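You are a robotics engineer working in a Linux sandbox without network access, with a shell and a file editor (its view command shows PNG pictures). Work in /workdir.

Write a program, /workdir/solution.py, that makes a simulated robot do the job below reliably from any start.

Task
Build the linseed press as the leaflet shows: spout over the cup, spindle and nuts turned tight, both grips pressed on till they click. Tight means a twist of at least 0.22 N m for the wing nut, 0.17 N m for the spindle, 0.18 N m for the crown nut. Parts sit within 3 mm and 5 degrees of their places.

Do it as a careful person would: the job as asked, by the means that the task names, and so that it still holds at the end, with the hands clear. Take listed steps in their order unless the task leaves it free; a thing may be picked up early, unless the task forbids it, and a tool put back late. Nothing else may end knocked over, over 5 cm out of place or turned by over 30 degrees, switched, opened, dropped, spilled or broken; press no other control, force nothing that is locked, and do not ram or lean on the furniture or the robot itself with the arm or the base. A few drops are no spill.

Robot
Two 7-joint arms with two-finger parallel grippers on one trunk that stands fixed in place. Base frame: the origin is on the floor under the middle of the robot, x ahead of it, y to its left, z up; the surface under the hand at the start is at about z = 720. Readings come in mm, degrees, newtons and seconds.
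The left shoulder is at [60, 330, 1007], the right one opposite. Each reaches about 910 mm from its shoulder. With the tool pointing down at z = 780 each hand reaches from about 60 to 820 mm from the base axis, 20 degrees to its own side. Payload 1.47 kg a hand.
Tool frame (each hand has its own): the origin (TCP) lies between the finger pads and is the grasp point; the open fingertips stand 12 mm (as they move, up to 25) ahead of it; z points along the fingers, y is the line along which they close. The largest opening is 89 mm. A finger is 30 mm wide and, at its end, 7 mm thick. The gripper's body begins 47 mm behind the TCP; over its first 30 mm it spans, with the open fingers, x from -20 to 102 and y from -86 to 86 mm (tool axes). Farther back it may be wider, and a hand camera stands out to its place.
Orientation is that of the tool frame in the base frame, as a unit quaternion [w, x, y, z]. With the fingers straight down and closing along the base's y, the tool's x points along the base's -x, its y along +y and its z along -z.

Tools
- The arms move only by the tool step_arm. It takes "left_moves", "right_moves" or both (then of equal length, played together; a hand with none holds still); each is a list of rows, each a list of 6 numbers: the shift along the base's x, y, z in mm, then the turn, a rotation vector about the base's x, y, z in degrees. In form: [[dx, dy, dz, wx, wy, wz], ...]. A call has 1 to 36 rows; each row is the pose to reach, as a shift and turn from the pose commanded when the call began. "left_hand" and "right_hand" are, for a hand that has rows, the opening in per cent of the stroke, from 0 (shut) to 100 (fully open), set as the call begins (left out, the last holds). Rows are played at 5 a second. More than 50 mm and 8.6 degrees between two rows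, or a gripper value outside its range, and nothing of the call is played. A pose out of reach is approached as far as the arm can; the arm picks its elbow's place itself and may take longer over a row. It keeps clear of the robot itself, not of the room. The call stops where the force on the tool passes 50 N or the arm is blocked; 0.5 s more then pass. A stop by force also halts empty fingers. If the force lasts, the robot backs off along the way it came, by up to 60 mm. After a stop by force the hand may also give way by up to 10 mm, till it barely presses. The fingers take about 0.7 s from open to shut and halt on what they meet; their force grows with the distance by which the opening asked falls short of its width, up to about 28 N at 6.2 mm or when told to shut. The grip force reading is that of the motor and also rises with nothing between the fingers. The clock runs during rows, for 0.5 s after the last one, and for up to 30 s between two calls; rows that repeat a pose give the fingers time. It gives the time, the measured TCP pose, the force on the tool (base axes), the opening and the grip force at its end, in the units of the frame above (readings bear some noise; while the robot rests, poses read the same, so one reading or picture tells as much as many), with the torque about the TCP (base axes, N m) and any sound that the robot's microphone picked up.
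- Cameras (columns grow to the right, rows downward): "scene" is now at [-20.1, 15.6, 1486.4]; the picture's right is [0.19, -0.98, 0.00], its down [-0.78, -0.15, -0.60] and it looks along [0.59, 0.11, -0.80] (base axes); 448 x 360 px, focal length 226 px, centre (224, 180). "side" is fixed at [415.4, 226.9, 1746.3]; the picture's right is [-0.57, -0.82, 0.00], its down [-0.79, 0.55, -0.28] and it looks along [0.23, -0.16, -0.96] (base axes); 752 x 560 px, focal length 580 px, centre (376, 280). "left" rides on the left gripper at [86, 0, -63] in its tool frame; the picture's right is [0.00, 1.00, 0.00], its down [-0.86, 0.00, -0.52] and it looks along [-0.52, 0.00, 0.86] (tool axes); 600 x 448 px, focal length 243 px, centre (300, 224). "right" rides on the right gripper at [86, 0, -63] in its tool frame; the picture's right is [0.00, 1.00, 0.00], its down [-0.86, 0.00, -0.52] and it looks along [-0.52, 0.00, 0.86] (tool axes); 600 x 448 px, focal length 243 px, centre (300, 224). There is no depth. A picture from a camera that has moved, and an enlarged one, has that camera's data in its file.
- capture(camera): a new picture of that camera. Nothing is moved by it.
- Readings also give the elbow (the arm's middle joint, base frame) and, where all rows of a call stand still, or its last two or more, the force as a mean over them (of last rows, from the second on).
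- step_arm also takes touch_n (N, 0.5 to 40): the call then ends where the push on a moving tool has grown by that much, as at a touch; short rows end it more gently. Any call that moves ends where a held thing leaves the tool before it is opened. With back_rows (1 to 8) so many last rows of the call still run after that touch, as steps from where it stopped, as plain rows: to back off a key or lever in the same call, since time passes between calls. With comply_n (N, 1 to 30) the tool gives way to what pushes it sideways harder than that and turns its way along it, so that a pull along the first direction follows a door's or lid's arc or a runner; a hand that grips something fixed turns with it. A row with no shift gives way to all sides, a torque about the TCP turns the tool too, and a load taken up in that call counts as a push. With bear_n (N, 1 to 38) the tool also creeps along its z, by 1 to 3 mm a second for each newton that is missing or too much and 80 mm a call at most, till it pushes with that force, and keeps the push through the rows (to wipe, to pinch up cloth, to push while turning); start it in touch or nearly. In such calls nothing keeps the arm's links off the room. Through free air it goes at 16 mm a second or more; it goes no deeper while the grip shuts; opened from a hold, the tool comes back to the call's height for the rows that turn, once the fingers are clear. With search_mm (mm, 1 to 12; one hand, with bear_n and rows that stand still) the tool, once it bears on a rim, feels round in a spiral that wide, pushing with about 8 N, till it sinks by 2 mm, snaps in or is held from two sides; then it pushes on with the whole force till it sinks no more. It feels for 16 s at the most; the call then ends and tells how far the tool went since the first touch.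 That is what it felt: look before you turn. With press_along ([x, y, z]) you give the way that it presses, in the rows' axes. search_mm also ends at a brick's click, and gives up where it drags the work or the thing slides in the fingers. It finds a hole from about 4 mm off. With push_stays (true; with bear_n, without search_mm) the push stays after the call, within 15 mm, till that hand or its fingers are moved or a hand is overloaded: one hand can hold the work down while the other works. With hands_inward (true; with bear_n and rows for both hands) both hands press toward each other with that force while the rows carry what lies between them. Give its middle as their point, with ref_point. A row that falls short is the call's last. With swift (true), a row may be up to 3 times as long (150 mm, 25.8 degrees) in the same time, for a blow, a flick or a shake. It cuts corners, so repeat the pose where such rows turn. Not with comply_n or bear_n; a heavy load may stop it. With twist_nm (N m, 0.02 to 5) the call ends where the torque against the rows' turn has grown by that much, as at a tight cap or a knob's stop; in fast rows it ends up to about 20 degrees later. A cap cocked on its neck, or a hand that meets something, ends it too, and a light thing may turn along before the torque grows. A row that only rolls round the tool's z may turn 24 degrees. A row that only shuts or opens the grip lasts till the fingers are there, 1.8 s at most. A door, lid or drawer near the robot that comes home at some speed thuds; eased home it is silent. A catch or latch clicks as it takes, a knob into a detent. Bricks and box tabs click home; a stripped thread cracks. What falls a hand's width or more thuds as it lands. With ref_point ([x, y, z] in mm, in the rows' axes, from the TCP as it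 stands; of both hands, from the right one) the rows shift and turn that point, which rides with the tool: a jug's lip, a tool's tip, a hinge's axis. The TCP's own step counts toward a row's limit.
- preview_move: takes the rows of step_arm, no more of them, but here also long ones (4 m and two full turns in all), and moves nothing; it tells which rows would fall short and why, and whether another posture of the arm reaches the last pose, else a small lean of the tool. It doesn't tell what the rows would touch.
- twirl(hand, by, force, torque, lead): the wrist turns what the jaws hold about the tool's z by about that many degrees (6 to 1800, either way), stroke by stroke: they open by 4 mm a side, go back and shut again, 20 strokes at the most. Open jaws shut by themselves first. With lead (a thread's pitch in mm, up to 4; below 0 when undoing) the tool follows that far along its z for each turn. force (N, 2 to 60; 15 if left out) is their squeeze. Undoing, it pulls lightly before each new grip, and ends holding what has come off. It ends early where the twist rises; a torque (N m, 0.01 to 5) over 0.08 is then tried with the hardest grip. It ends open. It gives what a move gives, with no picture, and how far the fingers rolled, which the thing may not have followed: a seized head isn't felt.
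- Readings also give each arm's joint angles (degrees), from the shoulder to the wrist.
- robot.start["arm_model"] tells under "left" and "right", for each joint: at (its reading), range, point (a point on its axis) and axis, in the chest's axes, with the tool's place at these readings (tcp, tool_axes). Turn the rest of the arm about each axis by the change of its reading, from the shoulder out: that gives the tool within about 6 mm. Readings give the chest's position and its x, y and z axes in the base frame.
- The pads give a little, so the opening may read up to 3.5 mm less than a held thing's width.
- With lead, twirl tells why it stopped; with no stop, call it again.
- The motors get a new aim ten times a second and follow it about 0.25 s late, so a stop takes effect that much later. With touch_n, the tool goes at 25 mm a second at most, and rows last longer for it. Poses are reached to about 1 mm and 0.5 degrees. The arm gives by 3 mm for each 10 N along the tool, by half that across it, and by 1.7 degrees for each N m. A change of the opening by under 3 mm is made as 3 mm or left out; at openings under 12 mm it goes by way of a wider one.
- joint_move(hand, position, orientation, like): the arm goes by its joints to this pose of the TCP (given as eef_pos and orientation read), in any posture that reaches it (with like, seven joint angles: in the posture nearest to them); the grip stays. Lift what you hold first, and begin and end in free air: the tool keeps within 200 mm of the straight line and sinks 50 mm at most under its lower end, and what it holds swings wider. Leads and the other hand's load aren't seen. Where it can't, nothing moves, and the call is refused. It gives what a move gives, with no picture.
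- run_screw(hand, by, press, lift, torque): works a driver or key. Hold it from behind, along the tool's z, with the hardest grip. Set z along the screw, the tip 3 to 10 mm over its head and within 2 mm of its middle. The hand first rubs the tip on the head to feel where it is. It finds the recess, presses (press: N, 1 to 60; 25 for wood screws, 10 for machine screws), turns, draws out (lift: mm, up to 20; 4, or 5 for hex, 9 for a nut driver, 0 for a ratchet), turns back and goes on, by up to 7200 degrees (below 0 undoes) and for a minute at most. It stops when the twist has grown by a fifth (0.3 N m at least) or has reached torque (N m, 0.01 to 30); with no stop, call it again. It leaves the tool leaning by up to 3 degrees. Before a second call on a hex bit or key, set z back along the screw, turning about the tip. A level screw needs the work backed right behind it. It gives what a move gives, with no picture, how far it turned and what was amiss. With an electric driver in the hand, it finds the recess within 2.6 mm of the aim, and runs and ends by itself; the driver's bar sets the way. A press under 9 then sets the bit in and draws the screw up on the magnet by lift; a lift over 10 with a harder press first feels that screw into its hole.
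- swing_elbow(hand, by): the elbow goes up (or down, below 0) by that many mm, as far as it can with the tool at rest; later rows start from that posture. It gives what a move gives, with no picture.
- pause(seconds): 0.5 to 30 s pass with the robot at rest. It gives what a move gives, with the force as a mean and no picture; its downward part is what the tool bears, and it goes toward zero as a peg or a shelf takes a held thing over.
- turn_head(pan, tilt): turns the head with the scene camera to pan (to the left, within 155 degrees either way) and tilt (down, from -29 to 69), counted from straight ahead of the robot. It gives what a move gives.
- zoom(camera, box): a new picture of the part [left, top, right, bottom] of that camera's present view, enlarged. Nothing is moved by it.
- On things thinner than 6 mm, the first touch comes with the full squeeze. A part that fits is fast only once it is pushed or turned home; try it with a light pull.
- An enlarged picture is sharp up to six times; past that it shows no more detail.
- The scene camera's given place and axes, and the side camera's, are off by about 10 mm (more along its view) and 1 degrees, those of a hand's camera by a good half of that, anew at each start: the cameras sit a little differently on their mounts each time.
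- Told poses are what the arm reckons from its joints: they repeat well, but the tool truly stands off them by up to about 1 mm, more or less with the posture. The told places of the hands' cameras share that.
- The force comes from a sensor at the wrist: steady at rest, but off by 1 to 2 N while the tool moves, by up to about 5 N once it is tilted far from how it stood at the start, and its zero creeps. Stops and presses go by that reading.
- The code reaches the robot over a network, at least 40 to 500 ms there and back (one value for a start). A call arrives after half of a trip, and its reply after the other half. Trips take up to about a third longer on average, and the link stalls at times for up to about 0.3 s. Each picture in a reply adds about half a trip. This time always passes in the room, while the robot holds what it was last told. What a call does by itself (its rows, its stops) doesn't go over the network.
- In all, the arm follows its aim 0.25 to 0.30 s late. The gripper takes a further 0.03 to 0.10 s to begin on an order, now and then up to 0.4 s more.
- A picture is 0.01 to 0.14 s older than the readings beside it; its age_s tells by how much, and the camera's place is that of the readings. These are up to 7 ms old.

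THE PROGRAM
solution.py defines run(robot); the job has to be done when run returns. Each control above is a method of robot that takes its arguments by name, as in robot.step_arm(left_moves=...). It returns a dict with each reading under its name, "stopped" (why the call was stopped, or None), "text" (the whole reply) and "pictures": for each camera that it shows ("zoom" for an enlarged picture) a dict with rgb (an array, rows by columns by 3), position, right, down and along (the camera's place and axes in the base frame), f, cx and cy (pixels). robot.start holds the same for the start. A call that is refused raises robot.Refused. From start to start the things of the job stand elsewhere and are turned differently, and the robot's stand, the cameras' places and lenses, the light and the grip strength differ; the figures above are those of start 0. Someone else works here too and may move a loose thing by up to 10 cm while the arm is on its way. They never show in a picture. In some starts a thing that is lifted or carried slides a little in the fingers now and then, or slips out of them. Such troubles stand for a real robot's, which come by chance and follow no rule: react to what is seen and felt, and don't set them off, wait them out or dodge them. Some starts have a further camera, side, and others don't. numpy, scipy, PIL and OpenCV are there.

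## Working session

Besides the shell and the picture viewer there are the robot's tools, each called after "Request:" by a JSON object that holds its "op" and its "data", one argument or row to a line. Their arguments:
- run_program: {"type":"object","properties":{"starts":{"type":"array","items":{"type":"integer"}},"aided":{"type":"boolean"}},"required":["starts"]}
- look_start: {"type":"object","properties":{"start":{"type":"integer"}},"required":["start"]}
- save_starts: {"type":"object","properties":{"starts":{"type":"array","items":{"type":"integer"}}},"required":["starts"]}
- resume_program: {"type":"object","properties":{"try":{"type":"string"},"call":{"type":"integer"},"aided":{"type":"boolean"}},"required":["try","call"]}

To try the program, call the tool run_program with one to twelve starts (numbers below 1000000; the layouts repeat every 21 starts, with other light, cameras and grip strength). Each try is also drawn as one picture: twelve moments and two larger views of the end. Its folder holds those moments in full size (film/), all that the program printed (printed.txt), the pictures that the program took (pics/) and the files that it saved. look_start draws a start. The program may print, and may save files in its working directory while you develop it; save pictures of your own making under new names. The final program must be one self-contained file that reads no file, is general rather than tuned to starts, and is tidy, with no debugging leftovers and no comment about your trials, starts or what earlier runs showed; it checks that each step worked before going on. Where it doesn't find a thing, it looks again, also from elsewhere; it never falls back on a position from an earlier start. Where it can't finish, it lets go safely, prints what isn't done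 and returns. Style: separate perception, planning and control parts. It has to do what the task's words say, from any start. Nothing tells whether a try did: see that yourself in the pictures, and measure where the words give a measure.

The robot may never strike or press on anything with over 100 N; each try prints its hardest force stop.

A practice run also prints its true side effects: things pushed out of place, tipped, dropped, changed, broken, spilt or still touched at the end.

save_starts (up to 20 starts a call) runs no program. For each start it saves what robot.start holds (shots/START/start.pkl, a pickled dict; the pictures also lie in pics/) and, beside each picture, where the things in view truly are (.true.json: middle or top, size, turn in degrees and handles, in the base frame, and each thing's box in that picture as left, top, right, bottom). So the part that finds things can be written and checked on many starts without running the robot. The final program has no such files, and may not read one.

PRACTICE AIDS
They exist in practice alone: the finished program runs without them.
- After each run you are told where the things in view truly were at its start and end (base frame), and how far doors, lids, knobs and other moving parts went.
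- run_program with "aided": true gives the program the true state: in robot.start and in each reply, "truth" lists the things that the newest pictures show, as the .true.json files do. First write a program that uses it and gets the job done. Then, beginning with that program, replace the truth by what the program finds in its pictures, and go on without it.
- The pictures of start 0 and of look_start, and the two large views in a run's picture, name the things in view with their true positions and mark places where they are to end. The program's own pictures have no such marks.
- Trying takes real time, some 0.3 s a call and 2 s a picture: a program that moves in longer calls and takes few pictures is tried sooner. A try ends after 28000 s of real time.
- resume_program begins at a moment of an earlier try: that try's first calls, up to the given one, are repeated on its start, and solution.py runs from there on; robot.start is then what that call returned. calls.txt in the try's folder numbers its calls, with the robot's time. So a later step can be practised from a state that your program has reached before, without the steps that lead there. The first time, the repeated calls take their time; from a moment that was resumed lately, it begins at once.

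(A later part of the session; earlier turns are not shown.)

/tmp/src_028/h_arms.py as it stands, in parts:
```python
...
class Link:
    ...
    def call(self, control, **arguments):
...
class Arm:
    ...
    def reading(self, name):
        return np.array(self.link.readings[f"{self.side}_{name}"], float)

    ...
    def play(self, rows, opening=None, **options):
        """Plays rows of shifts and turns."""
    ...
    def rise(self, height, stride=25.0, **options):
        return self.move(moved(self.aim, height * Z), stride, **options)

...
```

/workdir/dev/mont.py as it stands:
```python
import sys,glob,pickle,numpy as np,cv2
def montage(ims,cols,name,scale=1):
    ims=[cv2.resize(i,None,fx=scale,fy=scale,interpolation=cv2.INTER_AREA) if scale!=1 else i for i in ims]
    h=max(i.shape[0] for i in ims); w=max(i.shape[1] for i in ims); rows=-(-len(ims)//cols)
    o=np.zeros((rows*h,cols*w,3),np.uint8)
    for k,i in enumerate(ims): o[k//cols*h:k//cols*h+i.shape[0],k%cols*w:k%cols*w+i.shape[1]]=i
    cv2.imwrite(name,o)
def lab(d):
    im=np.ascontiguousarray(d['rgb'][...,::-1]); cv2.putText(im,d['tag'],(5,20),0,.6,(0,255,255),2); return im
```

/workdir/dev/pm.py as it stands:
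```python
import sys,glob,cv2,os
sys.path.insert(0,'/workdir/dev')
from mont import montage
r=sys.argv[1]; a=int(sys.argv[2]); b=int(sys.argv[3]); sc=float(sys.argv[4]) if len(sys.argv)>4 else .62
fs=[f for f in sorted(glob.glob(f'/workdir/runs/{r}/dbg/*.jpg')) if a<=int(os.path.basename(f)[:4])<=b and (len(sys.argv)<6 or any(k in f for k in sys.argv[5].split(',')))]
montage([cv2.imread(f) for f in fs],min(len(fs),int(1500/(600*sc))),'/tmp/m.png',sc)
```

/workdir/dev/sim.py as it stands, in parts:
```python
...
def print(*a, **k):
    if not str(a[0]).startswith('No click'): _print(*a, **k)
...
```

```bash
cd /workdir && cat lg && N=70 W=190 ./lg 029_start2 125 200
```

```text
#!/bin/bash
# usage: lg RUNDIR [from call] [to call] [grep -E filter]; N= lines, W= width
awk -v a=${2:-0} -v b=${3:-99999} '{n=$1; gsub(/[\[\]]/,"",n); if ($1 ~ /^\[[0-9]+\]/) {on=(n+0>=a && n+0<=b)}; if (on) print}' /workdir/runs/$1/log.txt | sed -E "s/\[ +/[/g; s/ +\]/]/g; s/  +/ /g; s/, / /g; s/step_arm/s/; s/joint_move/J/; s/ -?0\. -?0\. -?0\.\]/]/; s/ q *$//; s/ q \| *$//; s/'//g; s/STOP in row [0-9]+ \([a-z]+ hand\):/STOP/; s/; the commanded pose now lies on the row.s line as far along as the tool got//; s/(left|right)_hand/hand/" | grep -v '^ *~~\|^ *\^^' | grep -E "${4:-.}" | cut -c1-${W:-190} | head -${N:-60}
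[125] 175.2 s l 9x[-0. -0. -13.] {touch_n: 4} -> [645.3 22.6 814.5] F [0.0 0.2 -1.4] w 58.8 
[126] 176.3 s l 2x[-0. -0. -1.5] {touch_n: 4} -> [645.4 22.5 813.1] F [0.1 0.3 -1.4] w 58.8 
[126] LOWER True 4.6 (short 4.5)
[127] 177.3 s l 1x[0. 0. 0.] {hand: 79.3} -> [645.9 22.3 813.6] F [0.2 0.3 0.0] w 70.5 gf 0.1 
[128] 178.8 s l 4x[0. 0. 40.] -> [646.4 22.7 853.2] F [0.2 0.4 -0.2] w 70.5 
[129] FIT check ring 0.83 n=1379 at [645.8 22.4 778.4] d [0. -0. 3.2] w [0.2 0.2 0.]
[129] =========== STEP 4 puck cpu 31 wall 240
[129] PLAN puck 1.1s (left 11.7 lean 20 20 tcp [10.0 0.0 35.0] w 41.6 from [771.0 2.0 720.0] to [646.0 22.0 787.0] 0 57.6 53.6)
[130] 181.8 s l 4x[0. 0. 107.07] -> [645.7 22.6 959.8] F [0.2 0.2 -1.0] w 70.5 
[131] 183.1 J l {position: [761.5 4.3 960.1]} -> [761.8 4.8 960.0] F [1.6 0.9 -0.9] M [-0.13 0.16 -0.05] w 70.5 [26 55 -1 42 -3 63 12] 
[132] 185.6 s l 9x[0. 0. -150.] -> [761.6 4.1 810.3] F [1.2 1.2 -0.6] M [-0.17 0.14 -0.07] w 70.5 
[133] 186.7 s l 1x[0. 0. 0.] {hand: 100.0} -> [761.6 4.1 810.3] F [1.2 1.1 -0.7] M [-0.16 0.13 -0.06] w 88.9 gf 0.0 
[134] FIT look_at puck 0.68 n=408 at [771.1 -0. 721.5] d [0.3 -1.9 1.5] w [0. 0. 0.]
[135] 188.1 s l 2x[0.35 -1.85 -15.] {hand: 64.9} -> [761.9 2.3 795.5] F [1.1 1.1 -0.5] M [-0.17 0.13 -0.06] w 58.0 gf 0.2 
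[136] 190.7 s l 10x[-0. 0. -40.] {touch_n: 5} -> [762.2 2.4 755.8] F [1.2 1.2 -0.6] M [-0.18 0.14 -0.07] w 58.0 
[137] 192.6 s l 3x[0. 0. 0.] {hand: 44.6} -> [762.4 2.4 755.3] F [1.2 1.3 -0.7] M [-0.18 0.13 -0.07] w 42.1 gf 0.0 [26 66 -1 56 -4 38 14] STOP the held thing left the tool; 
[138] 193.7 s l 1x[0. 0. 0.] {hand: 51.4} -> [762.5 2.4 755.7] F [1.3 1.1 -0.6] M [-0.16 0.15 -0.07] w 46.0 gf 0.0 
[139] 195.4 s l 3x[0. 0. 0.] {hand: 43.5} -> [762.2 2.4 755.3] F [1.2 1.0 -0.6] M [-0.15 0.14 -0.07] w 40.8 gf 0.0 [26 66 -1 57 -4 38 14] STOP the held thing left the tool; 
[140] 196.5 s l 1x[0. 0. 0.] {hand: 51.4} -> [762.2 2.5 755.2] F [1.3 1.0 -0.5] M [-0.15 0.15 -0.06] w 46.0 gf 0.1 
[141] 198.3 s l 3x[0. 0. 0.] {hand: 42.3} -> [762.2 2.5 755.5] F [1.2 1.2 -0.5] M [-0.17 0.14 -0.07] w 40.0 gf 0.1 [26 66 -1 57 -4 38 14] STOP the held thing left the tool; 
[142] 199.4 s l 1x[0. 0. 0.] {hand: 51.4} -> [762.2 2.5 755.5] F [1.3 1.3 -0.7] M [-0.19 0.15 -0.08] w 46.0 gf 0.0 
[142] TROUBLE the puck is not properly between the fingers
[143] 200.4 s l 1x[0. 0. 0.] {hand: 67.6} -> [762.2 2.5 755.5] F [1.2 1.2 -0.6] M [-0.17 0.15 -0.07] w 60.1 gf 0.0 
[144] 201.9 s l 4x[0. 0. 35.] -> [762.2 2.5 790.8] F [1.0 1.4 -0.8] M [-0.2 0.11 -0.08] w 60.1 
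[145] 203.7 s l 1x[0. 0. 30.] -> [761.8 2.7 818.7] F [1.2 1.2 -1.1] M [-0.19 0.13 -0.08] w 60.1 
[146] 206.5 J l {position: [740.0 54.0 868.3]} -> [740.0 53.1 868.4] F [1.4 0.8 -0.1] M [-0.13 0.2 -0.07] w 60.1 [18 50 2 64 13 53 -48] 
[147] 207.8 s l 3x[0. 0. 0.] -> [740.1 53.2 868.3] F [1.4 1.0 -0.2] M [-0.15 0.2 -0.07] w 60.1 
[148] 209.0 s l 1x[0. 0. 0.] {hand: 100.0} -> [740.1 53.2 868.3] F [1.3 1.1 0.0] M [-0.16 0.19 -0.07] w 88.9 gf 0.1 
[150] 211.3 s l 5x[-11.12 4.51 150.] -> [728.8 58.4 1019.1] F [1.4 0.9 0.2] M [-0.14 0.19 -0.07] w 88.9 
[151] 214.1 J l {position: [736.8 119.7 1018.3]} -> [736.5 119.4 1017.9] F [1.9 1.0 0.3] M [-0.09 0.24 -0.15] w 88.9 [10 36 -2 66 32 65 55] 
[152] 215.9 s l 6x[0. 0. -98.19] -> [736.8 119.4 920.0] F [1.8 1.1 0.3] M [-0.12 0.24 -0.15] w 88.9 
[153] FIT identify puck spot [771.14 -0.02 720.] 0.59 n=549 mid [772.23 -0.99 730.57] lean 6
[153] PLAN puck 1.2s (left 15.5 lean 24 20 tcp [6.0 0.0 37.0] w 41.6 from [772.0 -2.0 722.0] to [646.0 22.0 787.0] 0 57.6 53.6)
[154] 221.9 s l 3x[0. 0. 103.57] -> [736.7 119.7 1023.7] F [1.8 1.0 0.6] M [-0.08 0.25 -0.14] w 88.9 
[155] 224.5 J l {position: [745.9 16.2 1023.7]} -> [746.0 15.5 1023.4] F [1.4 1.0 -0.1] M [-0.15 0.2 -0.1] w 88.9 [19 49 5 44 11 68 -26] 
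[156] 227.4 s l 11x[22.73 -10.4 -210.] -> [768.8 5.5 813.1] F [1.6 1.2 0.2] M [-0.15 0.23 -0.11] w 88.9 
[157] FIT look_at puck 0.48 n=389 at [770.3 -1. 716.] d [-1.6 1.3 -6.2] w [0. 0. 0.]
[158] 228.8 s l 2x[0.96 3.81 -15.16] {hand: 64.9} -> [769.9 9.3 798.6] F [1.4 1.0 0.0] M [-0.14 0.19 -0.09] w 58.0 gf 0.1 
[159] 231.5 s l 10x[-2.58 -2.56 -39.84] {touch_n: 5} -> [767.3 6.8 758.5] F [1.5 1.1 0.0] M [-0.15 0.21 -0.11] w 58.0 
[160] 232.9 s l 3x[0. 0. 0.] {hand: 44.6} -> [767.3 6.8 758.4] F [1.5 1.2 0.0] M [-0.17 0.22 -0.11] w 40.0 gf 0.1 
[161] 234.0 s l 1x[0. 0. 0.] {hand: 51.4} -> [767.3 6.8 758.4] F [1.4 1.1 0.1] M [-0.15 0.2 -0.1] w 46.0 gf 0.0 
[162] 235.8 s l 3x[0. 0. 0.] {hand: 43.5} -> [767.2 6.8 758.7] F [1.5 1.3 0.0] M [-0.18 0.21 -0.11] w 40.8 gf 0.2 [20 67 4 54 16 41 -34] STOP the held thing left the tool; 
[163] 236.9 s l 1x[0. 0. 0.] {hand: 51.4} -> [767.2 6.8 758.6] F [1.5 1.1 -0.1] M [-0.16 0.21 -0.11] w 45.5 gf 0.1 
[164] 238.3 s l 3x[0. 0. 0.] {hand: 42.3} -> [767.2 6.9 758.8] F [1.5 1.1 0.4] M [-0.15 0.21 -0.1] w 39.3 gf 2.6 
[165] 240.2 s l 6x[0. 0. 55.] -> [767.2 6.9 813.9] F [1.4 1.1 -0.4] M [-0.16 0.2 -0.11] w 39.3 
[166] 241.7 s l 4x[0. 0. 120.] -> [767.1 7.3 933.2] F [1.6 1.1 -0.4] M [-0.13 0.23 -0.11] w 39.3 
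[167] 244.0 J l {position: [640.2 22.2 933.7]} -> [639.9 21.6 934.3] F [0.9 1.1 -1.1] M [-0.15 0.09 -0.05] w 39.3 [31 26 0 93 -15 45 42] 
[168] FIT look_at_press base 0.82 n=651 at [644.7 22.9 721.5] d [0.8 -0.1 1.] w [0. 0. -0.1]
[169] 246.2 s l 6x[0.78 -0.16 -79.29 -0. -0. -0.12] -> [641.0 21.6 854.0] F [0.8 1.1 -1.1] M [-0.16 0.08 -0.05] w 39.3 
[170] FIT look_in_hand puck 0.64 n=409 at [642.4 21.8 812.3] d [-1.4 0.1 -4.8] w [-0.8 13.8 -0.2]
[170] TROUBLE the puck has slid in the fingers
[171] 247.7 s l 2x[0. 0. 6.] {touch_n: 15} -> [640.8 22.0 860.3] F [0.8 1.3 -1.1] M [-0.18 0.07 -0.06] w 39.3 
[172] 248.9 s l 2x[0. 0. 56.94] -> [640.3 22.0 916.7] F [0.8 1.2 -1.4] M [-0.17 0.07 -0.05] w 39.3 
[173] 250.2 J l {position: [635.4 21.5 917.3]} -> [635.8 21.2 917.3] F [1.4 1.6 -1.4] M [-0.18 0.09 -0.12] w 39.3 [31 23 0 106 -40 29 65] 
[174] FIT look_at_press base 0.86 n=560 at [644.6 23.3 721.1] d [-0.1 0.3 0.6] w [0. 0. 0.1]
[175] 252.2 s l 5x[-0.1 0.37 -60. -0. -0. 0.1] -> [635.3 21.9 857.1] F [1.2 1.6 -1.5] M [-0.19 0.06 -0.12] w 39.3 
[176] FIT look_in_hand puck 0.60 n=427 at [646.5 22.8 817.2] d [0.1 -0. 0.3] w [0.4 0.7 0.3]
[177] FIT line_up ring 0.69 n=598 at [645.4 22.9 778.3] d [-1.1 0.3 3.1] w [0. 0. 0.]
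[178] 254.7 s l 5x[-1.58 0.51 -12.34 -0.37 -0.71 0.] -> [633.1 21.6 844.7] F [1.3 1.5 -1.3] M [-0.18 0.08 -0.12] w 39.3 
[179] 257.2 s l 9x[-0. -0. -13.] {touch_n: 4} -> [633.9 21.7 832.1] F [1.3 1.4 -1.6] M [-0.17 0.06 -0.11] w 39.3 
[180] 258.9 s l 5x[-0. -0. -6.] {touch_n: 4} -> [633.9 21.8 826.9] F [1.0 2.1 1.4] M [-0.13 0.07 -0.1] w 38.7 
[180] LOWER True -3.1 (short 0.0)
[181] 259.9 s l 1x[0. 0. 0.] {hand: 60.4} -> [634.1 22.1 825.8] F [1.3 1.6 -1.2] M [-0.19 0.06 -0.12] w 53.6 gf 0.1 
[182] 261.4 s l 4x[0. 0. 40.] -> [633.4 21.9 866.7] F [1.4 1.5 -1.3] M [-0.18 0.06 -0.12] w 53.6 
[183] FIT check puck 0.56 n=460 at [646. 23.1 792.] d [0.4 -0. 4.8] w [1.3 -0.9 0.]
[184] 263.2 s l 3x[0. 0. 90.] -> [633.9 22.1 955.3] F [1.4 1.7 -1.9] M [-0.18 0.03 -0.12] w 53.6 
[185] 265.4 J l {position: [591.4 54.0 956.0]} -> [591.4 54.1 956.0] F [1.2 1.1 -0.6] M [-0.17 0.15 -0.06] w 53.6 [25 13 2 108 0 40 -3] 
[186] 266.6 s l 3x[0. 0. -20.53] -> [591.7 53.8 935.6] F [1.3 1.3 -0.3] M [-0.19 0.18 -0.07] w 53.6 
[187] 267.9 s l 1x[0. 0. 0.] {hand: 100.0} -> [591.7 53.8 935.7] F [1.3 1.1 -0.4] M [-0.17 0.18 -0.06] w 88.4 gf 0.1 
[189] 269.8 J l {position: [646.2 96.0 930.2]} -> [646.2 95.1 930.1] F [1.2 0.1 0.8] M [0.02 0.15 -0.08] w 88.4 [10 33 2 82 34 68 24] 
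```

```bash
cd /workdir && cat src/b_parts.py
```

```text
# =============================================================================
# The kit and the hand: shapes in their own frames, z up as the leaflet draws them
# =============================================================================

TABLE = 720.0
ROD_X, ROD_TOP, SEAT_Y = 68.0, 182.0, -79.0
PIN_X, PIN_TOP = 52.0, 28.0
RACK_PEG_X, RACK_TOP = 60.0, 12.0


class Hold:
    """Where the fingers may close on a part: along a span of a line that runs with its z.

    turns lists the ways that the fingers may close, counted from the part's y; None allows all.
    With wall, they close on a wall that far from the line.
    """

    def __init__(self, width, span, x=0.0, turns=None, cost=0.0, wall=0.0):
        self.width, self.span, self.x, self.cost, self.wall = width, span, x, cost, wall
        self.turns = range(0, 360, 15) if turns is None else [a + half for a in turns for half in (0, 180)]


class Kind:
    """A sort of part.

    period: after how many degrees about z it looks the same again, 0 if it is round.
    rests: the turns about x that it can lie in; the first `usual` of them are those of a kit laid out.
    staged: those in which it may be set down between two grasps; from a small one it tips upright.
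    two_ended: it is the same upside down. soft: it bears only a light grip.
    """

    def __init__(self, name, solids, colour, count=1, period=0, holds=(), rests=(0,), usual=1, staged=(0, 25, 90),
                 two_ended=False, soft=False):
        self.name, self.colour, self.count, self.period, self.holds = name, colour, count, period, holds
        self.shape = Shape(*solids)
        self.rests, self.usual, self.staged, self.two_ended, self.soft = rests, usual, staged, two_ended, soft

    def resting(self, x, y, angle, rest=0, spin=0):
        """The pose on the table with the part's middle over x, y."""
        pose = turn(z=angle) @ turn(x=rest) @ turn(z=spin)
        middle = apply(pose, self.shape.middle)
        return moved(pose, (x - middle[0], y - middle[1], TABLE - self.depth(rest, spin)))

    @functools.cache
    def depth(self, rest, spin):
        return float(apply(turn(x=rest) @ turn(z=spin), self.shape.surface)[:, 2].min())

    def headings(self, rest, step):
        """The turns about the vertical that look different in that rest."""
        period = self.period if rest % 180 == 0 else 360
        return np.arange(0, period, step) if period else [0]


def both_ends(make):
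    return [make(turn(z=angle)) for angle in (0, 180)]


BASE = Kind("base", [
    Prism(rounded([(-97.8, 57.8), (-97.8, -29.8), (-49.7, -107.8), (49.7, -107.8), (97.8, -29.8), (97.8, 57.8)], 15),
          1.5, 13.7),
    *both_ends(lambda end: Lathe([(0, 12), (3.9, 12, 0), (3.9, 180), (3, ROD_TOP), (0, ROD_TOP)], end @ shift(ROD_X))),
    Lathe([(0, -0.5), (18, -0.5, 0), (18, 46, 0), (48, 46, 0), (48, 51.7), (0, 51.7)]),
    Lathe([(22.2, 14), (25.3, 14, 0), (25.3, 18.4), (23.8, 18.4), (22.2, 17, 0)], shift(y=SEAT_Y)),
    *[block((42.6, 46.5), (-6, 6), (51, 57.5), turn(z=angle), drawn=False) for angle in (90, 20, 160, -38, -142)],
    *[block(xs, (-48, -43), (51, 57.5), drawn=False) for xs in ((-15, -10.5), (10.5, 15))],
], "green", period=360, holds=[Hold(7.8, (20, 60), x) for x in (-ROD_X, ROD_X)])

RACK = Kind("rack", [
    block((-85, 85), (-28, 28), (0, 11)),
    Lathe([(6.6, 11, 0), (11.9, 11, 0), (11.9, 40.5), (6.6, 40.5)]),
    *both_ends(lambda end: Lathe([(0, 11), (4, 11), (4, 52), (0, 52)], end @ shift(RACK_PEG_X), drawn=False)),
], "wood", period=180)

CUP = Kind("cup", [
    Lathe([(0, 0), (19, 0), (21, 2), (21, 31.9), (19.4, 33), (17.9, 31.9), (17.9, 3, 0), (0, 3)]),
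], "steel", holds=[Hold(42, (3, 31))], rests=(0, 90, 180))

PAN = Kind("pan", [
    Lathe([(0, 0), (42, 0), (42, 17.1), (39, 17.1), (39, 3), (5, 3), (5, 8.7), (3.5, 11.2), (0, 11.2)]),
    *[block(xs, (-65.8, -41), (0, 17.1)) for xs in ((-9.6, -6.9), (6.9, 9.6))],
    block((-9.6, 9.6), (-65.8, -41), (0, 3), drawn=False),
], "steel", period=360, rests=(0, 180),
    holds=[Hold(84, (1, 17), turns=range(45, 136, 15)), Hold(7.4, (5, 17), cost=8, wall=38.3)])

PLATE = Kind("plate", [
    Lathe([(5.5, 0), (21.6, 0), (21.6, 10.4), (20.1, 12), (18.3, 12), (17.3, 11, 0), (16.4, 12), (12.4, 12),
           (11.4, 11, 0), (10.4, 12), (5.5, 12)]),
], "brass", holds=[Hold(43.2, (0.5, 10.4))], rests=(0, 180, 90))

RING = Kind("ring", [
    Lathe([(22.2, 4.7), (25.6, 4.7, 0), (25.6, 0), (29.2, 0), (29.2, 17.1), (28.5, 17.9), (25.2, 17.9), (25.2, 20.8),
           (24.2, 21.8), (23.2, 21.8), (22.2, 20.8)]),
], "steel", count=3, holds=[Hold(58.4, (0.5, 17))], rests=(0, 180, 90))

PUCK = Kind("puck", [
    Lathe([(0, 0), (19.7, 0, 0), (20.8, 1.2), (20.8, 22.8), (19.7, 24), (0, 24)]),
], "wood", holds=[Hold(41.6, (2, 22))], rests=(0, 90), two_ended=True, soft=True)

PISTON = Kind("piston", [
    Lathe([(0, 0), (20.3, 0, 0), (21.7, 1.5), (21.7, 19), (20.7, 20), (12, 20, 0), (12, 35), (11, 36, 0), (0, 36)]),
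], "green", holds=[Hold(24, (21, 35)), Hold(43.4, (2, 19), cost=2)], rests=(0, 90, 180, 122))

PILLAR = Kind("pillar", [
    Lathe([(4.55, 1.5), (6.1, 0), (10, 0), (10, 125), (6.1, 125), (4.55, 123.5)]),
], "steel", count=2, holds=[Hold(20, (95, 124)), Hold(20, (60, 90), cost=2)], rests=(90, 0), usual=0, staged=(0, 90),
    two_ended=True)

CROSSHEAD = Kind("crosshead", [
    *both_ends(lambda end: Lathe([(4.7, 0), (14, 0), (14, 17.6), (4.7, 17.6)], end @ shift(ROD_X))),
    *both_ends(lambda end: Prism([(14, 0), (58, 0), (58, 14.5), (14, 20.5)], -9, 9, end @ turn(x=90))),
    Lathe([(6.5, 0), (17, 0), (17, 23.6), (8, 23.6), (6.5, 22.2)]),
], "green", period=180, rests=(0, 90, 180), staged=(0,),
    holds=[Hold(34, (1, 23), turns=(-15, 0, 15)),
           *[Hold(18, (1, 16), x, turns=(0,), cost=6) for x in (-36, 36)],
           *[Hold(28, (1, 17), x, turns=(-30, -15, 0, 15, 30), cost=12) for x in (-ROD_X, ROD_X)]])

WASHER = Kind("washer", [
    Lathe([(4.55, 1.05), (5.55, 0), (12, 0), (12, 6), (5.55, 6), (4.55, 4.95)]),
], "steel", count=2, holds=[Hold(24, (0, 6))], two_ended=True)

WING_NUT = Kind("wing nut", [
    Lathe([(4.3, 0), (9.1, 0), (9.1, 11.6), (4.3, 11.6)]),
    *both_ends(lambda end: Prism([(8, 0.6), (9.3, 0.6), (19.7, 12.8), (19.1, 19.1), (14.2, 19.8), (7.9, 11.6)],
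                                 -1.7, 1.7, end @ turn(x=90))),
], "brass", count=2, period=180, rests=(0, 180, 125), staged=(0, 25, 125),
    holds=[Hold(18.2, (0, 11.5), turns=(0,)), Hold(18.2, (0, 11.5), turns=(-20, 20), cost=5),
           Hold(39.4, (12, 19), turns=(90,), cost=8)])

SPINDLE_BODY = Lathe([(0, 0), (3, 0), (4.8, 3.1, 0), (4.8, 23, 0), (5.85, 23), (5.85, 53, 0), (12.8, 53, 0), (13.9, 54.1),
                      (13.9, 66.1), (12.8, 67.2, 0), (2.9, 67.2, 0), (2.9, 90.2), (1.7, 91.5, 0), (0, 91.5)])
SPINDLE = Kind("spindle", [
    SPINDLE_BODY, Lathe([(0, 67), (6, 67, 0), (6, 78.8, 0), (0, 78.8)], drawn=False),
], "steel", holds=[Hold(27.8, (54, 66)), Hold(11.7, (14, 51), cost=5)], rests=(80, 114), staged=(80,))
SPINDLE_WITH_DRIVE = Shape(SPINDLE_BODY, block((-5.9, 5.9), (-3.9, 3.9), (67.2, 78.6)))

BAR = Kind("bar", [
    *both_ends(lambda end: Lathe([(0, 0), (12, 0), (12, 11), (4, 11, 0), (4, 26.3), (3, PIN_TOP), (0, PIN_TOP)],
                                 end @ shift(PIN_X))),
    *both_ends(lambda end: Prism([(12, -8.45), (44, -6.3), (44, 6.3), (12, 8.45)], 0, 11.9, end)),
    block((-13.3, 13.3), (-11.4, 11.4), (0, 11.9)),
    block((-6.45, 6.45), (-4.5, 4.5), (6, 11.9), opaque=False),
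], "green", period=180, rests=(0, 90, 180), staged=(0, 20, 90),
    holds=[Hold(22.8, (0.5, 11.5), turns=(0,)), *[Hold(8, (13, 26), x, cost=12) for x in (-PIN_X, PIN_X)]])

CROWN = Kind("crown nut", [
    Lathe([(3.2, 10), (3.2, 0), (13.4, 0), (13.4, 15.3), (11, 18, 0), (6, 20.3, 0), (0, 21)]),
], "brass", holds=[Hold(26.8, (0.5, 15))], rests=(0, 90, 180))

GRIP = Kind("grip", [
    Lathe([(0, 17), (4.2, 17, 0), (4.2, 1.2), (5.5, 0), (9.5, 0), (11.5, 18), (11.5, 28, 0), (9, 33), (0, 33)]),
], "wood", count=2, holds=[Hold(23, (17, 29))], rests=(90, 83.7, 0, 180), usual=2, staged=(0, 90))

KINDS = [BASE, RACK, CROSSHEAD, BAR, PISTON, PLATE, CROWN, WING_NUT, PUCK, GRIP, PAN, RING, CUP, WASHER, SPINDLE, PILLAR]

STROKE = 88.8
CAMERA_MOUNT = frame((86, 0, -63), np.array([[0, 1, 0], [-0.85618, 0, -0.51668], [-0.51668, 0, 0.85618]]).T)
PAD_HALF, PAD_SETBACK, PAD_LENGTH = 14.65, 1.55, 37.4


def fingertip(opening):
    """How far the fingertips stand ahead of the TCP."""
    return np.sqrt(55 ** 2 - (opening / 2 - 9) ** 2) - 30.45


FINGER = Shape(
    Prism(rounded([(-PAD_HALF, -38.95), (PAD_HALF, -38.95), (PAD_HALF, -PAD_SETBACK), (-PAD_HALF, -PAD_SETBACK)], 3),
          -2.1, -0.06),
    Prism([(-15.8, -40.1), (15.8, -40.1)] + rounded([(-15.8, -40), (15.8, -40), (15.8, 0), (-15.8, 0)], 4.2)[10:],
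          -7.07, -2.1),
    block((-7.7, 7.7), (-40, -11.55), (-14.04, -7.07)),
    block((-12, 12), (-62, -33), (-28, -7.5), drawn=False),
    block((-8, 8), (-56, -40.6), (-25, -3), drawn=False),
)


def finger_shape(opening):
    """Both fingers in the tool frame."""
    return Shape(*[solid for side in (0, 180)
                   for solid in FINGER.placed(turn(z=side) @ shift(0, opening / 2, fingertip(opening)) @ turn(x=90))])
```

```bash
cd /workdir && grep -h -o "heard[^|]*" runs/029_start2/log.txt | sort | uniq -c | head; for s in 0 1 2 3 5 6 7 8 10; do echo "== $s"; awk '/STEP 4 puck/{on=1} /STEP 5 ring/{on=0} on' runs/029_start$s/log.txt | grep -E "3x\[ ?0\. +0\. +0\..*hand|LOWER|PLAN|look_at puck|look_in_hand" | sed -E "s/\[ +/[/g; s/  +/ /g; s/M \[[^]]*\]//; s/\[[-0-9, ]*\] (STOP|q)/\1/" | cut -c1-200; done
```

```text
      5 heard: pop
      6 heard: snap
== 0
[179] PLAN puck 1.1s ('left', 10.3, 'lean', 20, 20, 'tcp', [6.0, 0.0, 35.0], 'w', 41.6, 'from', [770.0, 1.0, 720.0], 'to', [628.0, 36.0, 787.0], 0, 57.6, 53.6)
[184] FIT look_at puck 0.70 n=403 at [770.8 -0. 721.1] d [0.3 -0.9 1.1] w [0. 0. 0.]
[187] 252.8 step_arm l 3x[0. 0. 0. 0. 0. 0.] {'left_hand': 44.6} -> [765.7, 2.9, 755.0] F [-0.2, 0.0, 0.0] w 40.7 gf 3.4 
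[193] FIT look_in_hand puck 0.62 n=474 at [626.6 35.1 815.9] d [-0.4 0. -0.8] w [-0.1 -0.6 -0. ]
[197] LOWER True -0.6 (short 0.0)
== 1
[132] PLAN puck 1.1s ('right', 16.0, 'lean', 20, 20, 'tcp', [4.0, 0.0, 43.0], 'w', 41.6, 'from', [773.0, -47.0, 720.0], 'to', [561.0, 44.0, 787.0], 0, 57.6, 53.6)
[138] FIT look_at puck 0.70 n=403 at [773. -47. 721.1] d [-0.3 0. 1.1] w [0. 0. 0.]
[141] 183.4 step_arm r 3x[0. 0. 0. 0. 0. 0.] {'right_hand': 44.6} -> [776.7, -46.7, 763.6] F [0.1, 0.1, 0.5] w 40.5 gf 1.1 STOP in row 3 (right hand): the held thing left the tool; 
[143] 186.0 step_arm r 3x[0. 0. 0. 0. 0. 0.] {'right_hand': 43.5} -> [776.6, -46.7, 763.8] F [0.0, 0.2, 0.5] w 40.0 gf 2.7 STOP in row 3 (right hand): the held thing left the tool; 
[149] FIT look_in_hand puck 0.73 n=292 at [561.9 44. 817.6] d [0.8 -0.9 0.5] w [-0.7 0.1 -0. ]
[153] LOWER True -2.9 (short 0.0)
== 2
[129] PLAN puck 1.1s ('left', 11.7, 'lean', 20, 20, 'tcp', [10.0, 0.0, 35.0], 'w', 41.6, 'from', [771.0, 2.0, 720.0], 'to', [646.0, 22.0, 787.0], 0, 57.6, 53.6)
[134] FIT look_at puck 0.68 n=408 at [771.1 -0. 721.5] d [0.3 -1.9 1.5] w [0. 0. 0.]
[137] 192.6 step_arm l 3x[0. 0. 0. 0. 0. 0.] {'left_hand': 44.6} -> [762.4, 2.4, 755.3] F [1.2, 1.3, -0.7]  w 42.1 gf 0.0 STOP in row 3 (left hand): the held thing left the tool; 
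[139] 195.4 step_arm l 3x[0. 0. 0. 0. 0. 0.] {'left_hand': 43.5} -> [762.2, 2.4, 755.3] F [1.2, 1.0, -0.6]  w 40.8 gf 0.0 STOP in row 3 (left hand): the held thing left the tool; 
[141] 198.3 step_arm l 3x[0. 0. 0. 0. 0. 0.] {'left_hand': 42.3} -> [762.2, 2.5, 755.5] F [1.2, 1.2, -0.5]  w 40.0 gf 0.1 STOP in row 3 (left hand): the held thing left the tool; 
[153] PLAN puck 1.2s ('left', 15.5, 'lean', 24, 20, 'tcp', [6.0, 0.0, 37.0], 'w', 41.6, 'from', [772.0, -2.0, 722.0], 'to', [646.0, 22.0, 787.0], 0, 57.6, 53.6)
[157] FIT look_at puck 0.48 n=389 at [770.3 -1. 716. ] d [-1.6 1.3 -6.2] w [0. 0. 0.]
[160] 232.9 step_arm l 3x[0. 0. 0. 0. 0. 0.] {'left_hand': 44.6} -> [767.3, 6.8, 758.4] F [1.5, 1.2, 0.0]  w 40.0 gf 0.1 
[162] 235.8 step_arm l 3x[0. 0. 0. 0. 0. 0.] {'left_hand': 43.5} -> [767.2, 6.8, 758.7] F [1.5, 1.3, 0.0]  w 40.8 gf 0.2 STOP in row 3 (left hand): the held thing left the tool; 
[164] 238.3 step_arm l 3x[0. 0. 0. 0. 0. 0.] {'left_hand': 42.3} -> [767.2, 6.9, 758.8] F [1.5, 1.1, 0.4]  w 39.3 gf 2.6 
[170] FIT look_in_hand puck 0.64 n=409 at [642.4 21.8 812.3] d [-1.4 0.1 -4.8] w [-0.8 13.8 -0.2]
[176] FIT look_in_hand puck 0.60 n=427 at [646.5 22.8 817.2] d [0.1 -0. 0.3] w [0.4 0.7 0.3]
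[180] LOWER True -3.1 (short 0.0)
== 3
[130] PLAN puck 1.1s ('right', 9.7, 'lean', 10, 10, 'tcp', [3.0, 0.0, 36.0], 'w', 41.6, 'from', [789.0, -155.0, 720.0], 'to', [627.0, -107.0, 787.0], 0, 57.6, 53.6)
[135] FIT look_at puck 0.65 n=406 at [788.8 -155.8 721. ] d [0.2 -0.4 1. ] w [0. 0. 0.]
[138] 252.2 step_arm r 3x[0. 0. 0. 0. 0. 0.] {'right_hand': 44.6} -> [785.8, -156.6, 756.2] F [-0.4, -0.1, 0.4] w 40.3 gf 2.6 
[146] FIT look_in_hand puck 0.55 n=481 at [625.4 -107.1 816.2] d [-0.8 0.7 -1.1] w [0.2 1.4 -0.1]
[150] LOWER True -3.6 (short 0.0)
== 5
[130] PLAN puck 0.7s ('right', 5.3, 'lean', 0, 0, 'tcp', [0.0, 0.0, 34.0], 'w', 41.6, 'from', [517.0, 191.0, 720.0], 'to', [594.0, 43.0, 787.0], 0, 57.6, 53.6)
[135] FIT look_at puck 0.74 n=411 at [517.6 191.1 721.1] d [1.1 0.5 1.1] w [0. 0. 0.]
[138] 223.2 step_arm r 3x[0. 0. 0. 0. 0. 0.] {'right_hand': 44.6} -> [517.9, 191.1, 754.3] F [0.2, -0.1, 0.2] w 40.8 gf 2.7 STOP in row 3 (right hand): the held thing left the tool; 
[144] FIT look_in_hand puck 0.64 n=467 at [593.6 41.5 816.2] d [-0.9 -0.9 -0.3] w [-1.2 2.1 0. ]
[148] LOWER True -2.0 (short 0.0)
== 6
[172] PLAN puck 1.0s ('right', 8.7, 'lean', 10, 10, 'tcp', [8.0, 0.0, 40.0], 'w', 41.6, 'from', [712.0, -193.0, 720.0], 'to', [626.0, -39.0, 787.0], 0, 57.6, 53.6)
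[177] FIT look_at puck 0.71 n=410 at [713.5 -192.8 721.5] d [1. -0.1 1.5] w [0. 0. 0.]
[180] 263.0 step_arm r 3x[0. 0. 0. 0. 0. 0.] {'right_hand': 44.6} -> [708.5, -198.2, 760.2] F [0.0, 0.0, 0.0] w 41.2 gf 3.1 
[186] FIT look_in_hand puck 0.73 n=480 at [625.6 -39.9 817.3] d [-0.8 -1.1 0.1] w [-0.7 0.3 0. ]
[190] LOWER True -2.5 (short 0.0)
== 7
[145] PLAN puck 1.1s ('left', 10.7, 'lean', 10, 10, 'tcp', [10.0, 0.0, 36.0], 'w', 41.6, 'from', [751.0, 24.0, 720.0], 'to', [599.0, 44.0, 787.0], 0, 57.6, 53.6)
[150] FIT look_at puck 0.70 n=409 at [750.6 23.3 721. ] d [-0.1 -0.3 1. ] w [0. 0. 0.]
[153] 224.7 step_arm l 3x[0. 0. 0. 0. 0. 0.] {'left_hand': 44.6} -> [742.0, 28.5, 756.2] F [0.1, -0.2, 0.1] w 40.5 gf 1.6 STOP in row 3 (left hand): the held thing left the tool; 
[155] 227.4 step_arm l 3x[0. 0. 0. 0. 0. 0.] {'left_hand': 43.5} -> [742.0, 28.5, 756.4] F [0.1, -0.3, 0.3] w 39.5 gf 4.4 
[162] FIT look_in_hand puck 0.64 n=466 at [597.5 45.2 817.2] d [-0.3 0.1 -0.1] w [-0.1 4.4 0. ]
[166] LOWER True -2.6 (short 0.0)
== 8
[173] PLAN puck 0.8s ('left', 5.4, 'lean', 0, 0, 'tcp', [0.0, 0.0, 34.0], 'w', 41.6, 'from', [533.0, 430.0, 720.0], 'to', [570.0, 105.0, 787.0], 0, 57.6, 53.6)
[178] FIT look_at puck 0.70 n=413 at [533.7 431. 721.5] d [0.4 0.6 1.5] w [0. 0. 0.]
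[181] 345.8 step_arm l 3x[0. 0. 0. 0. 0. 0.] {'left_hand': 44.6} -> [533.7, 431.0, 753.9] F [-0.2, -0.3, -0.1] w 40.6 gf 1.6 STOP in row 3 (left hand): the held thing left the tool; 
[183] 348.8 step_arm l 3x[0. 0. 0. 0. 0. 0.] {'left_hand': 43.5} -> [533.7, 431.0, 754.0] F [-0.3, -0.7, 0.2] w 40.2 gf 3.6 
[190] FIT look_in_hand puck 0.61 n=455 at [567.6 105.8 814.5] d [-0.8 0.7 -2.5] w [0.3 0.2 0. ]
[194] LOWER True -4.2 (short 0.0)
== 10
[130] PLAN puck 0.8s ('left', 5.2, 'lean', 0, 0, 'tcp', [0.0, 0.0, 34.0], 'w', 41.6, 'from', [534.0, 197.0, 720.0], 'to', [611.0, -61.0, 787.0], 0, 57.6, 53.6)
[135] FIT look_at puck 0.69 n=409 at [534.4 198.1 721. ] d [-0.1 1.1 1. ] w [0. 0. 0.]
[138] 194.8 step_arm l 3x[0. 0. 0. 0. 0. 0.] {'left_hand': 44.6} -> [534.2, 198.0, 754.5] F [-0.1, -0.3, 0.2] w 40.7 gf 1.0 STOP in row 3 (left hand): the held thing left the tool; 
[140] 197.3 step_arm l 3x[0. 0. 0. 0. 0. 0.] {'left_hand': 43.5} -> [534.2, 198.1, 754.6] F [-0.1, -0.1, 0.5] w 40.3 gf 3.8 
[147] FIT look_in_hand puck 0.64 n=472 at [608.4 -58. 815.2] d [-2.3 2.4 -2.2] w [1.6 1.8 0. ]
[151] LOWER True -1.5 (short 0.0)
```

```bash
cd /workdir && ls runs/029_start2 | head -30; cat runs/029_start2/printed.txt | head; N=50 W=170 ./lg 029_start2 189 240 "FIT|TROUBLE|LOWER|STEP|STOP|bear"
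```

```text
calls.txt
ck_1029.pkl
ck_1055.pkl
ck_107.pkl
ck_1087.pkl
ck_1113.pkl
ck_1123.pkl
ck_1134.pkl
ck_1144.pkl
ck_129.pkl
ck_142.pkl
ck_170.pkl
ck_191.pkl
ck_210.pkl
ck_231.pkl
ck_254.pkl
ck_278.pkl
ck_302.pkl
ck_325.pkl
ck_348.pkl
ck_370.pkl
ck_46.pkl
ck_467.pkl
ck_574.pkl
ck_66.pkl
ck_690.pkl
ck_720.pkl
ck_801.pkl
ck_846.pkl
ck_86.pkl
Stopped because the grip does not go into its place. Not fitted: grip
done 19 calls 1144 cpu 106 wall 2742 ['142:puck is not properly', '170:puck has slid in', '888:grip does not sit', '935:grip does not sit', '982:grip does not sit', '1029:grip does not sit', '1055:place for grip is', '1087:grip does not sit', '1113:place for grip is', '1123:grip does not go', '1134:grip does not go']
[191] FIT identify puck spot [645.37 22.89 787.2] 0.67 n=453 mid [645.6 23.35 800.58] lean 1
[191] =========== STEP 5 ring cpu 42 wall 323
[194] FIT look_at ring 0.81 n=1283 at [724.3 202.6 722.7] d [1.8 -0.6 2.7] w [0. 0. 0.]
[201] FIT look_at_press base 0.87 n=548 at [644. 21.9 721.8] d [-0.6 -1.3 1.3] w [0. 0. -0.2]
[203] FIT look_in_hand ring 0.76 n=1471 at [645.8 20.6 833.4] d [0.1 -0.1 2.2] w [0.2 0.1 0.]
[204] FIT line_up ring 0.80 n=943 at [646.2 22.4 778.] d [0.4 1.2 2.8] w [0. 0. 0.]
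[207] 300.3 s l 10x[-0. -0. -14.] {touch_n: 4} -> [646.9 22.5 820.1] F [0.0 0.8 -0.3] w 58.8 [27 47 2 73 -1 60 -15] STOP touch; the commanded pose now lies on the rows li
[207] LOWER True -0.1 (short 0.0)
[210] FIT check ring 0.86 n=1395 at [646.8 22.5 796.8] d [0.6 0.1 3.7] w [0. 0.1 0.]
[210] =========== STEP 6 ring cpu 43 wall 350
[215] FIT look_at ring 0.80 n=1288 at [441.2 156. 722.5] d [2.2 0.2 2.5] w [0. 0. 0.]
[223] FIT look_at_press base 0.88 n=531 at [644.5 23.4 720.4] d [0.5 1.5 -0.1] w [0. 0. 0.2]
[225] FIT look_in_hand ring 0.75 n=1469 at [646.6 24. 837.1] d [-0.1 0.1 2.2] w [0. 0. -0.]
[226] FIT line_up ring 0.59 n=980 at [646.3 22.9 795.1] d [-0.4 -1.1 2.] w [0. 0. 0.]
[228] 330.7 s l 9x[0. 0. -13.] {touch_n: 4} -> [646.8 22.7 838.5] F [0.3 0.2 0.2] w 58.5 [26 46 2 72 -2 62 -14] STOP touch; the commanded pose now lies on the rows line a
[228] LOWER True 1.1 (short 0.0)
[231] FIT check ring 0.79 n=1480 at [646.6 22.4 814.6] d [0.3 -0.5 3.6] w [0.1 0.3 0.]
[231] =========== STEP 7 piston cpu 45 wall 375
[236] FIT look_at piston 0.80 n=496 at [531.6 -167.3 721.6] d [-0.5 -2. 1.6] w [0. 0. 0.]
```

```bash
cd /workdir && python3 dev/pm.py 029_start2 130 192 0.6 && grep -n "heard" runs/029_start2/log.txt | sed -E "s/\[ +/[/g; s/  +/ /g" | cut -c1-260 | head -12; sed -n 135,142p runs/029_start2/calls.txt | cut -c1-400
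```

```text
921:[843] 1404.6 step_arm r 2x[-0.56 -0.24 -2.5 0. 0. 0. ] -> [620.0, -21.7, 987.1] F [-1.0, 0.1, 21.3] M [-0.17, 0.05, -0.01] w 0.0 heard: snap
961:[878] 1457.6 step_arm l 2x[-0.12 0.08 -2.5 0. 0. 0. ] -> [674.6, 66.5, 990.9] F [-1.5, 1.4, 10.0] M [-0.14, 0.2, -0.02] w 0.0 heard: snap
986:[903] 1490.2 step_arm l 6x[0. 0. 55. 0. 0. 0.] -> [665.9, 70.6, 1023.3] F [0.5, 1.0, -1.0] M [-0.15, 0.04, -0.01] w 22.9 heard: pop
1009:[925] 1516.6 step_arm l 2x[-0.12 0.28 -2.5 0. 0. 0. ] -> [667.9, 70.0, 988.0] F [-3.2, 2.2, 10.8] w 0.0 heard: snap
1034:[950] 1550.2 step_arm l 6x[0. 0. 55. 0. 0. 0.] -> [664.6, 71.7, 1022.7] F [0.4, 1.1, -0.8] M [-0.17, 0.05, -0.01] w 22.9 heard: pop
1057:[972] 1576.8 step_arm l 2x[-0.24 0.28 -2.5 0. 0. 0. ] -> [667.4, 70.3, 987.8] F [-1.8, 1.3, 10.6] w 0.0 heard: snap
1082:[997] 1610.0 step_arm l 6x[0. 0. 55. 0. 0. 0.] -> [664.7, 71.6, 1022.8] F [0.4, 1.0, -0.8] M [-0.16, 0.03, -0.01] w 22.9 heard: pop
1105:[1019] 1636.4 step_arm l 2x[-0.04 0.04 -2.5 0. 0. 0. ] -> [667.3, 70.2, 988.1] F [-3.3, 2.3, 11.1] w 0.0 heard: snap
1130:[1044] 1669.4 step_arm l 6x[0. 0. 55. 0. 0. 0.] -> [663.5, 71.8, 1022.5] F [0.7, 0.8, -0.9] w 22.4 heard: pop
1165:[1077] 1708.2 step_arm l 2x[-0.08 -0.08 -2.5 0. 0. 0. ] -> [674.2, 66.5, 990.8] F [-1.2, 1.3, 9.7] M [-0.13, 0.18, -0.02] w 0.0 heard: snap
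1190:[1102] 1741.4 step_arm l 6x[0. 0. 55. 0. 0. 0.] -> [663.5, 72.3, 1022.5] F [0.5, 1.0, -0.9] M [-0.15, 0.06, -0.01] w 22.4 heard: pop
135 188.1 s step_arm
136 190.7 s step_arm
137 192.6 s step_arm
138 193.7 s step_arm
139 195.4 s step_arm
140 196.5 s step_arm
141 198.3 s step_arm
142 199.4 s step_arm
```

View /tmp/m.png

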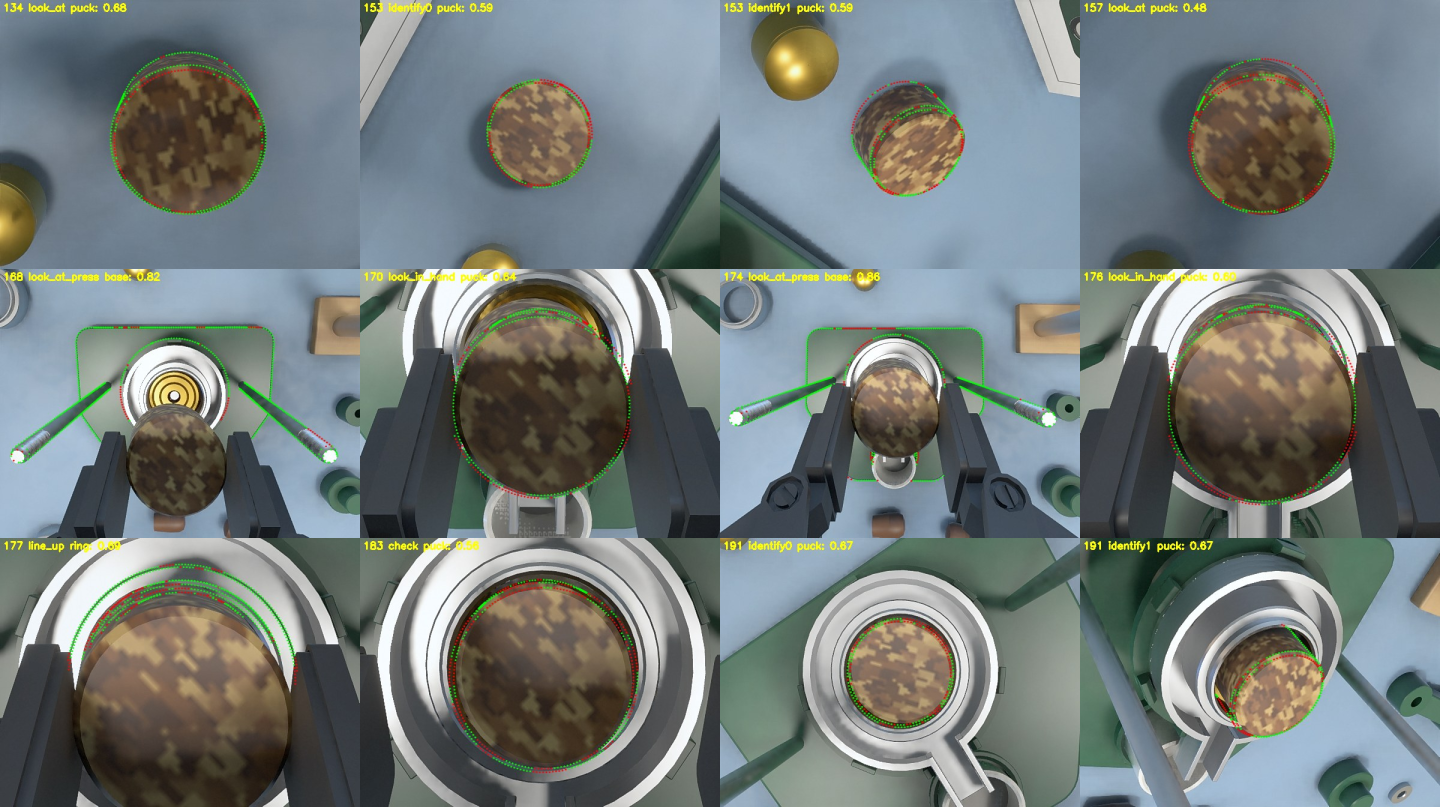

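```bash
cd /workdir && cat dev/hooks.py | head -70; cat > dev/x.py <<'EOF'
arm = hands.arms['left']; arm.aim = arm.pose
def st(w, n=3):
    s = arm.play(np.zeros((n, 6)), w); print(w, '->', arm.width, arm.reading('gripper_force'), s)
def tr():
    r = hands.link.call('capture', camera='left')
    print([t for t in r.get('truth', []) if 'puck' in str(t.get('name'))])
tr()
for w in (46, 43, 40): st(w)
tr()
st(40, 5)
arm.rise(50, 10); print(arm.width, arm.reading('gripper_force')); tr()
arm.rise(-49, 5); st(50); tr()
for w in (43, 40): st(w)
st(50)
for w in (42.4, 39.4): st(w)
st(50); tr()
EOF
./mk '{"resume":"029_start2/ck_129.pkl","script":"x.py"}'
```

```text
# ---------------- development hooks (not part of the final program) ----------------
import pickle, time, os, json, traceback, sys
np.set_printoptions(precision=2, suppress=True, linewidth=220)
_log = open("log.txt", "w", buffering=1)
CALLS = [0]
def LOG(*a):
    print(f"[{CALLS[0]}]", *a, file=_log)
class Spy:
    def __init__(s, robot, start=None):
        s._r = robot; s.start = start or robot.start; s.Refused = robot.Refused; s.truth = None; s.side = 'left'
    def __getattr__(s, name):
        f = getattr(s._r, name)
        def g(**k):
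            CALLS[0] += 1
            try: r = f(**k)
            except s.Refused as e:
                CALLS[0] -= 1; LOG(name, 'REFUSED', e); raise
            if r.get('truth'): s.truth = r['truth']
            if 't' in r and name not in ('zoom', 'capture'):
                h = k.get('hand') or ('left' if 'left_moves' in k else 'right' if 'right_moves' in k else s.side); s.side = h
                kk = {a: b for a, b in k.items() if not a.endswith('_moves') and a not in ('orientation', 'like', 'hand')}
                rows = k.get(h + '_moves')
                extra = [l for l in r['text'].split('\n') if not re.match(r'(t:|left_|right_|chest|head pan|truth|stopped|(left|right) joints allow)', l)]
                LOG(f"{r['t']:.1f}", name, h[0], f"{len(rows)}x{np.array(rows[-1])}" if rows else '', {a: (np.round(b, 1).tolist() if not isinstance(b, (str, bool)) else b) for a, b in kk.items()} or '',
                    '->', r[h + '_eef_pos'], 'F', r[h + '_contact_force'], *(('M', r[h + '_moment']) if norm(r[h + '_moment']) > .15 else ()), 'w', r[h + '_gripper_width'], *(('gf', r[h + '_gripper_force']) if h + '_hand' in k else ()),
                    np.round(r[h + '_joint angles']).astype(int).tolist() if name == 'joint_move' or r['stopped'] else '', 'STOP ' + r['stopped'].replace('the commanded pose is now the measured one', '').replace('the force on the tool changed by as much as was asked', 'touch').replace('stopped ', '') if r['stopped'] else '', ' | '.join(extra)[:400])
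            return r
        return g
def DRAW(view, items, label='', gamma=.7):
    im = np.ascontiguousarray((255 * (view.rgb[..., ::-1] / 255.) ** gamma).astype(np.uint8))
    for shape, pose in items:
        o = Outline(view, shape, pose)
        if not len(o): continue
        for p, s in zip(o.pixels, o.agreement()):
            cv2.circle(im, tuple(np.round(p * 8).astype(int)), 7, (0, 255, 0) if s > .5 else (0, 0, 255), -1, cv2.LINE_AA, 3)
    cv2.putText(im, f"{CALLS[0]} {label}", (5, 18), 0, .55, (0, 255, 255), 2)
    os.makedirs('dbg', exist_ok=True)
    cv2.imwrite(f"dbg/{CALLS[0]:04d}_{label.split(':')[0].replace(' ', '_')}.jpg", im, [cv2.IMWRITE_JPEG_QUALITY, 88])
KIND = {k.name: k for k in KINDS}
def dump_scene(sc):
    return dict(base=sc.base.pose if sc.base else None, built=[(t.kind.name, t.pose) for t in sc.built], loose=[(t.kind.name, t.pose, t.score) for t in sc.loose], unknown=sc.unknown, lost2=[(t.kind.name, t.pose, t.rested) for t in sc.lost])
def load_scene(d):
    sc = Scene(); sc.base = Thing(BASE, d['base']); sc.built = [Thing(KIND[n], p) for n, p in d['built']]
    sc.loose = [Thing(KIND[n], p, s) for n, p, s in d['loose']]; sc.unknown = d['unknown']
    for n, p, r in d.get('lost2', []):
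        t = Thing(KIND[n], r); sc.lost.append(t)
        if not np.allclose(p, r): t.pose = p
    return sc
```

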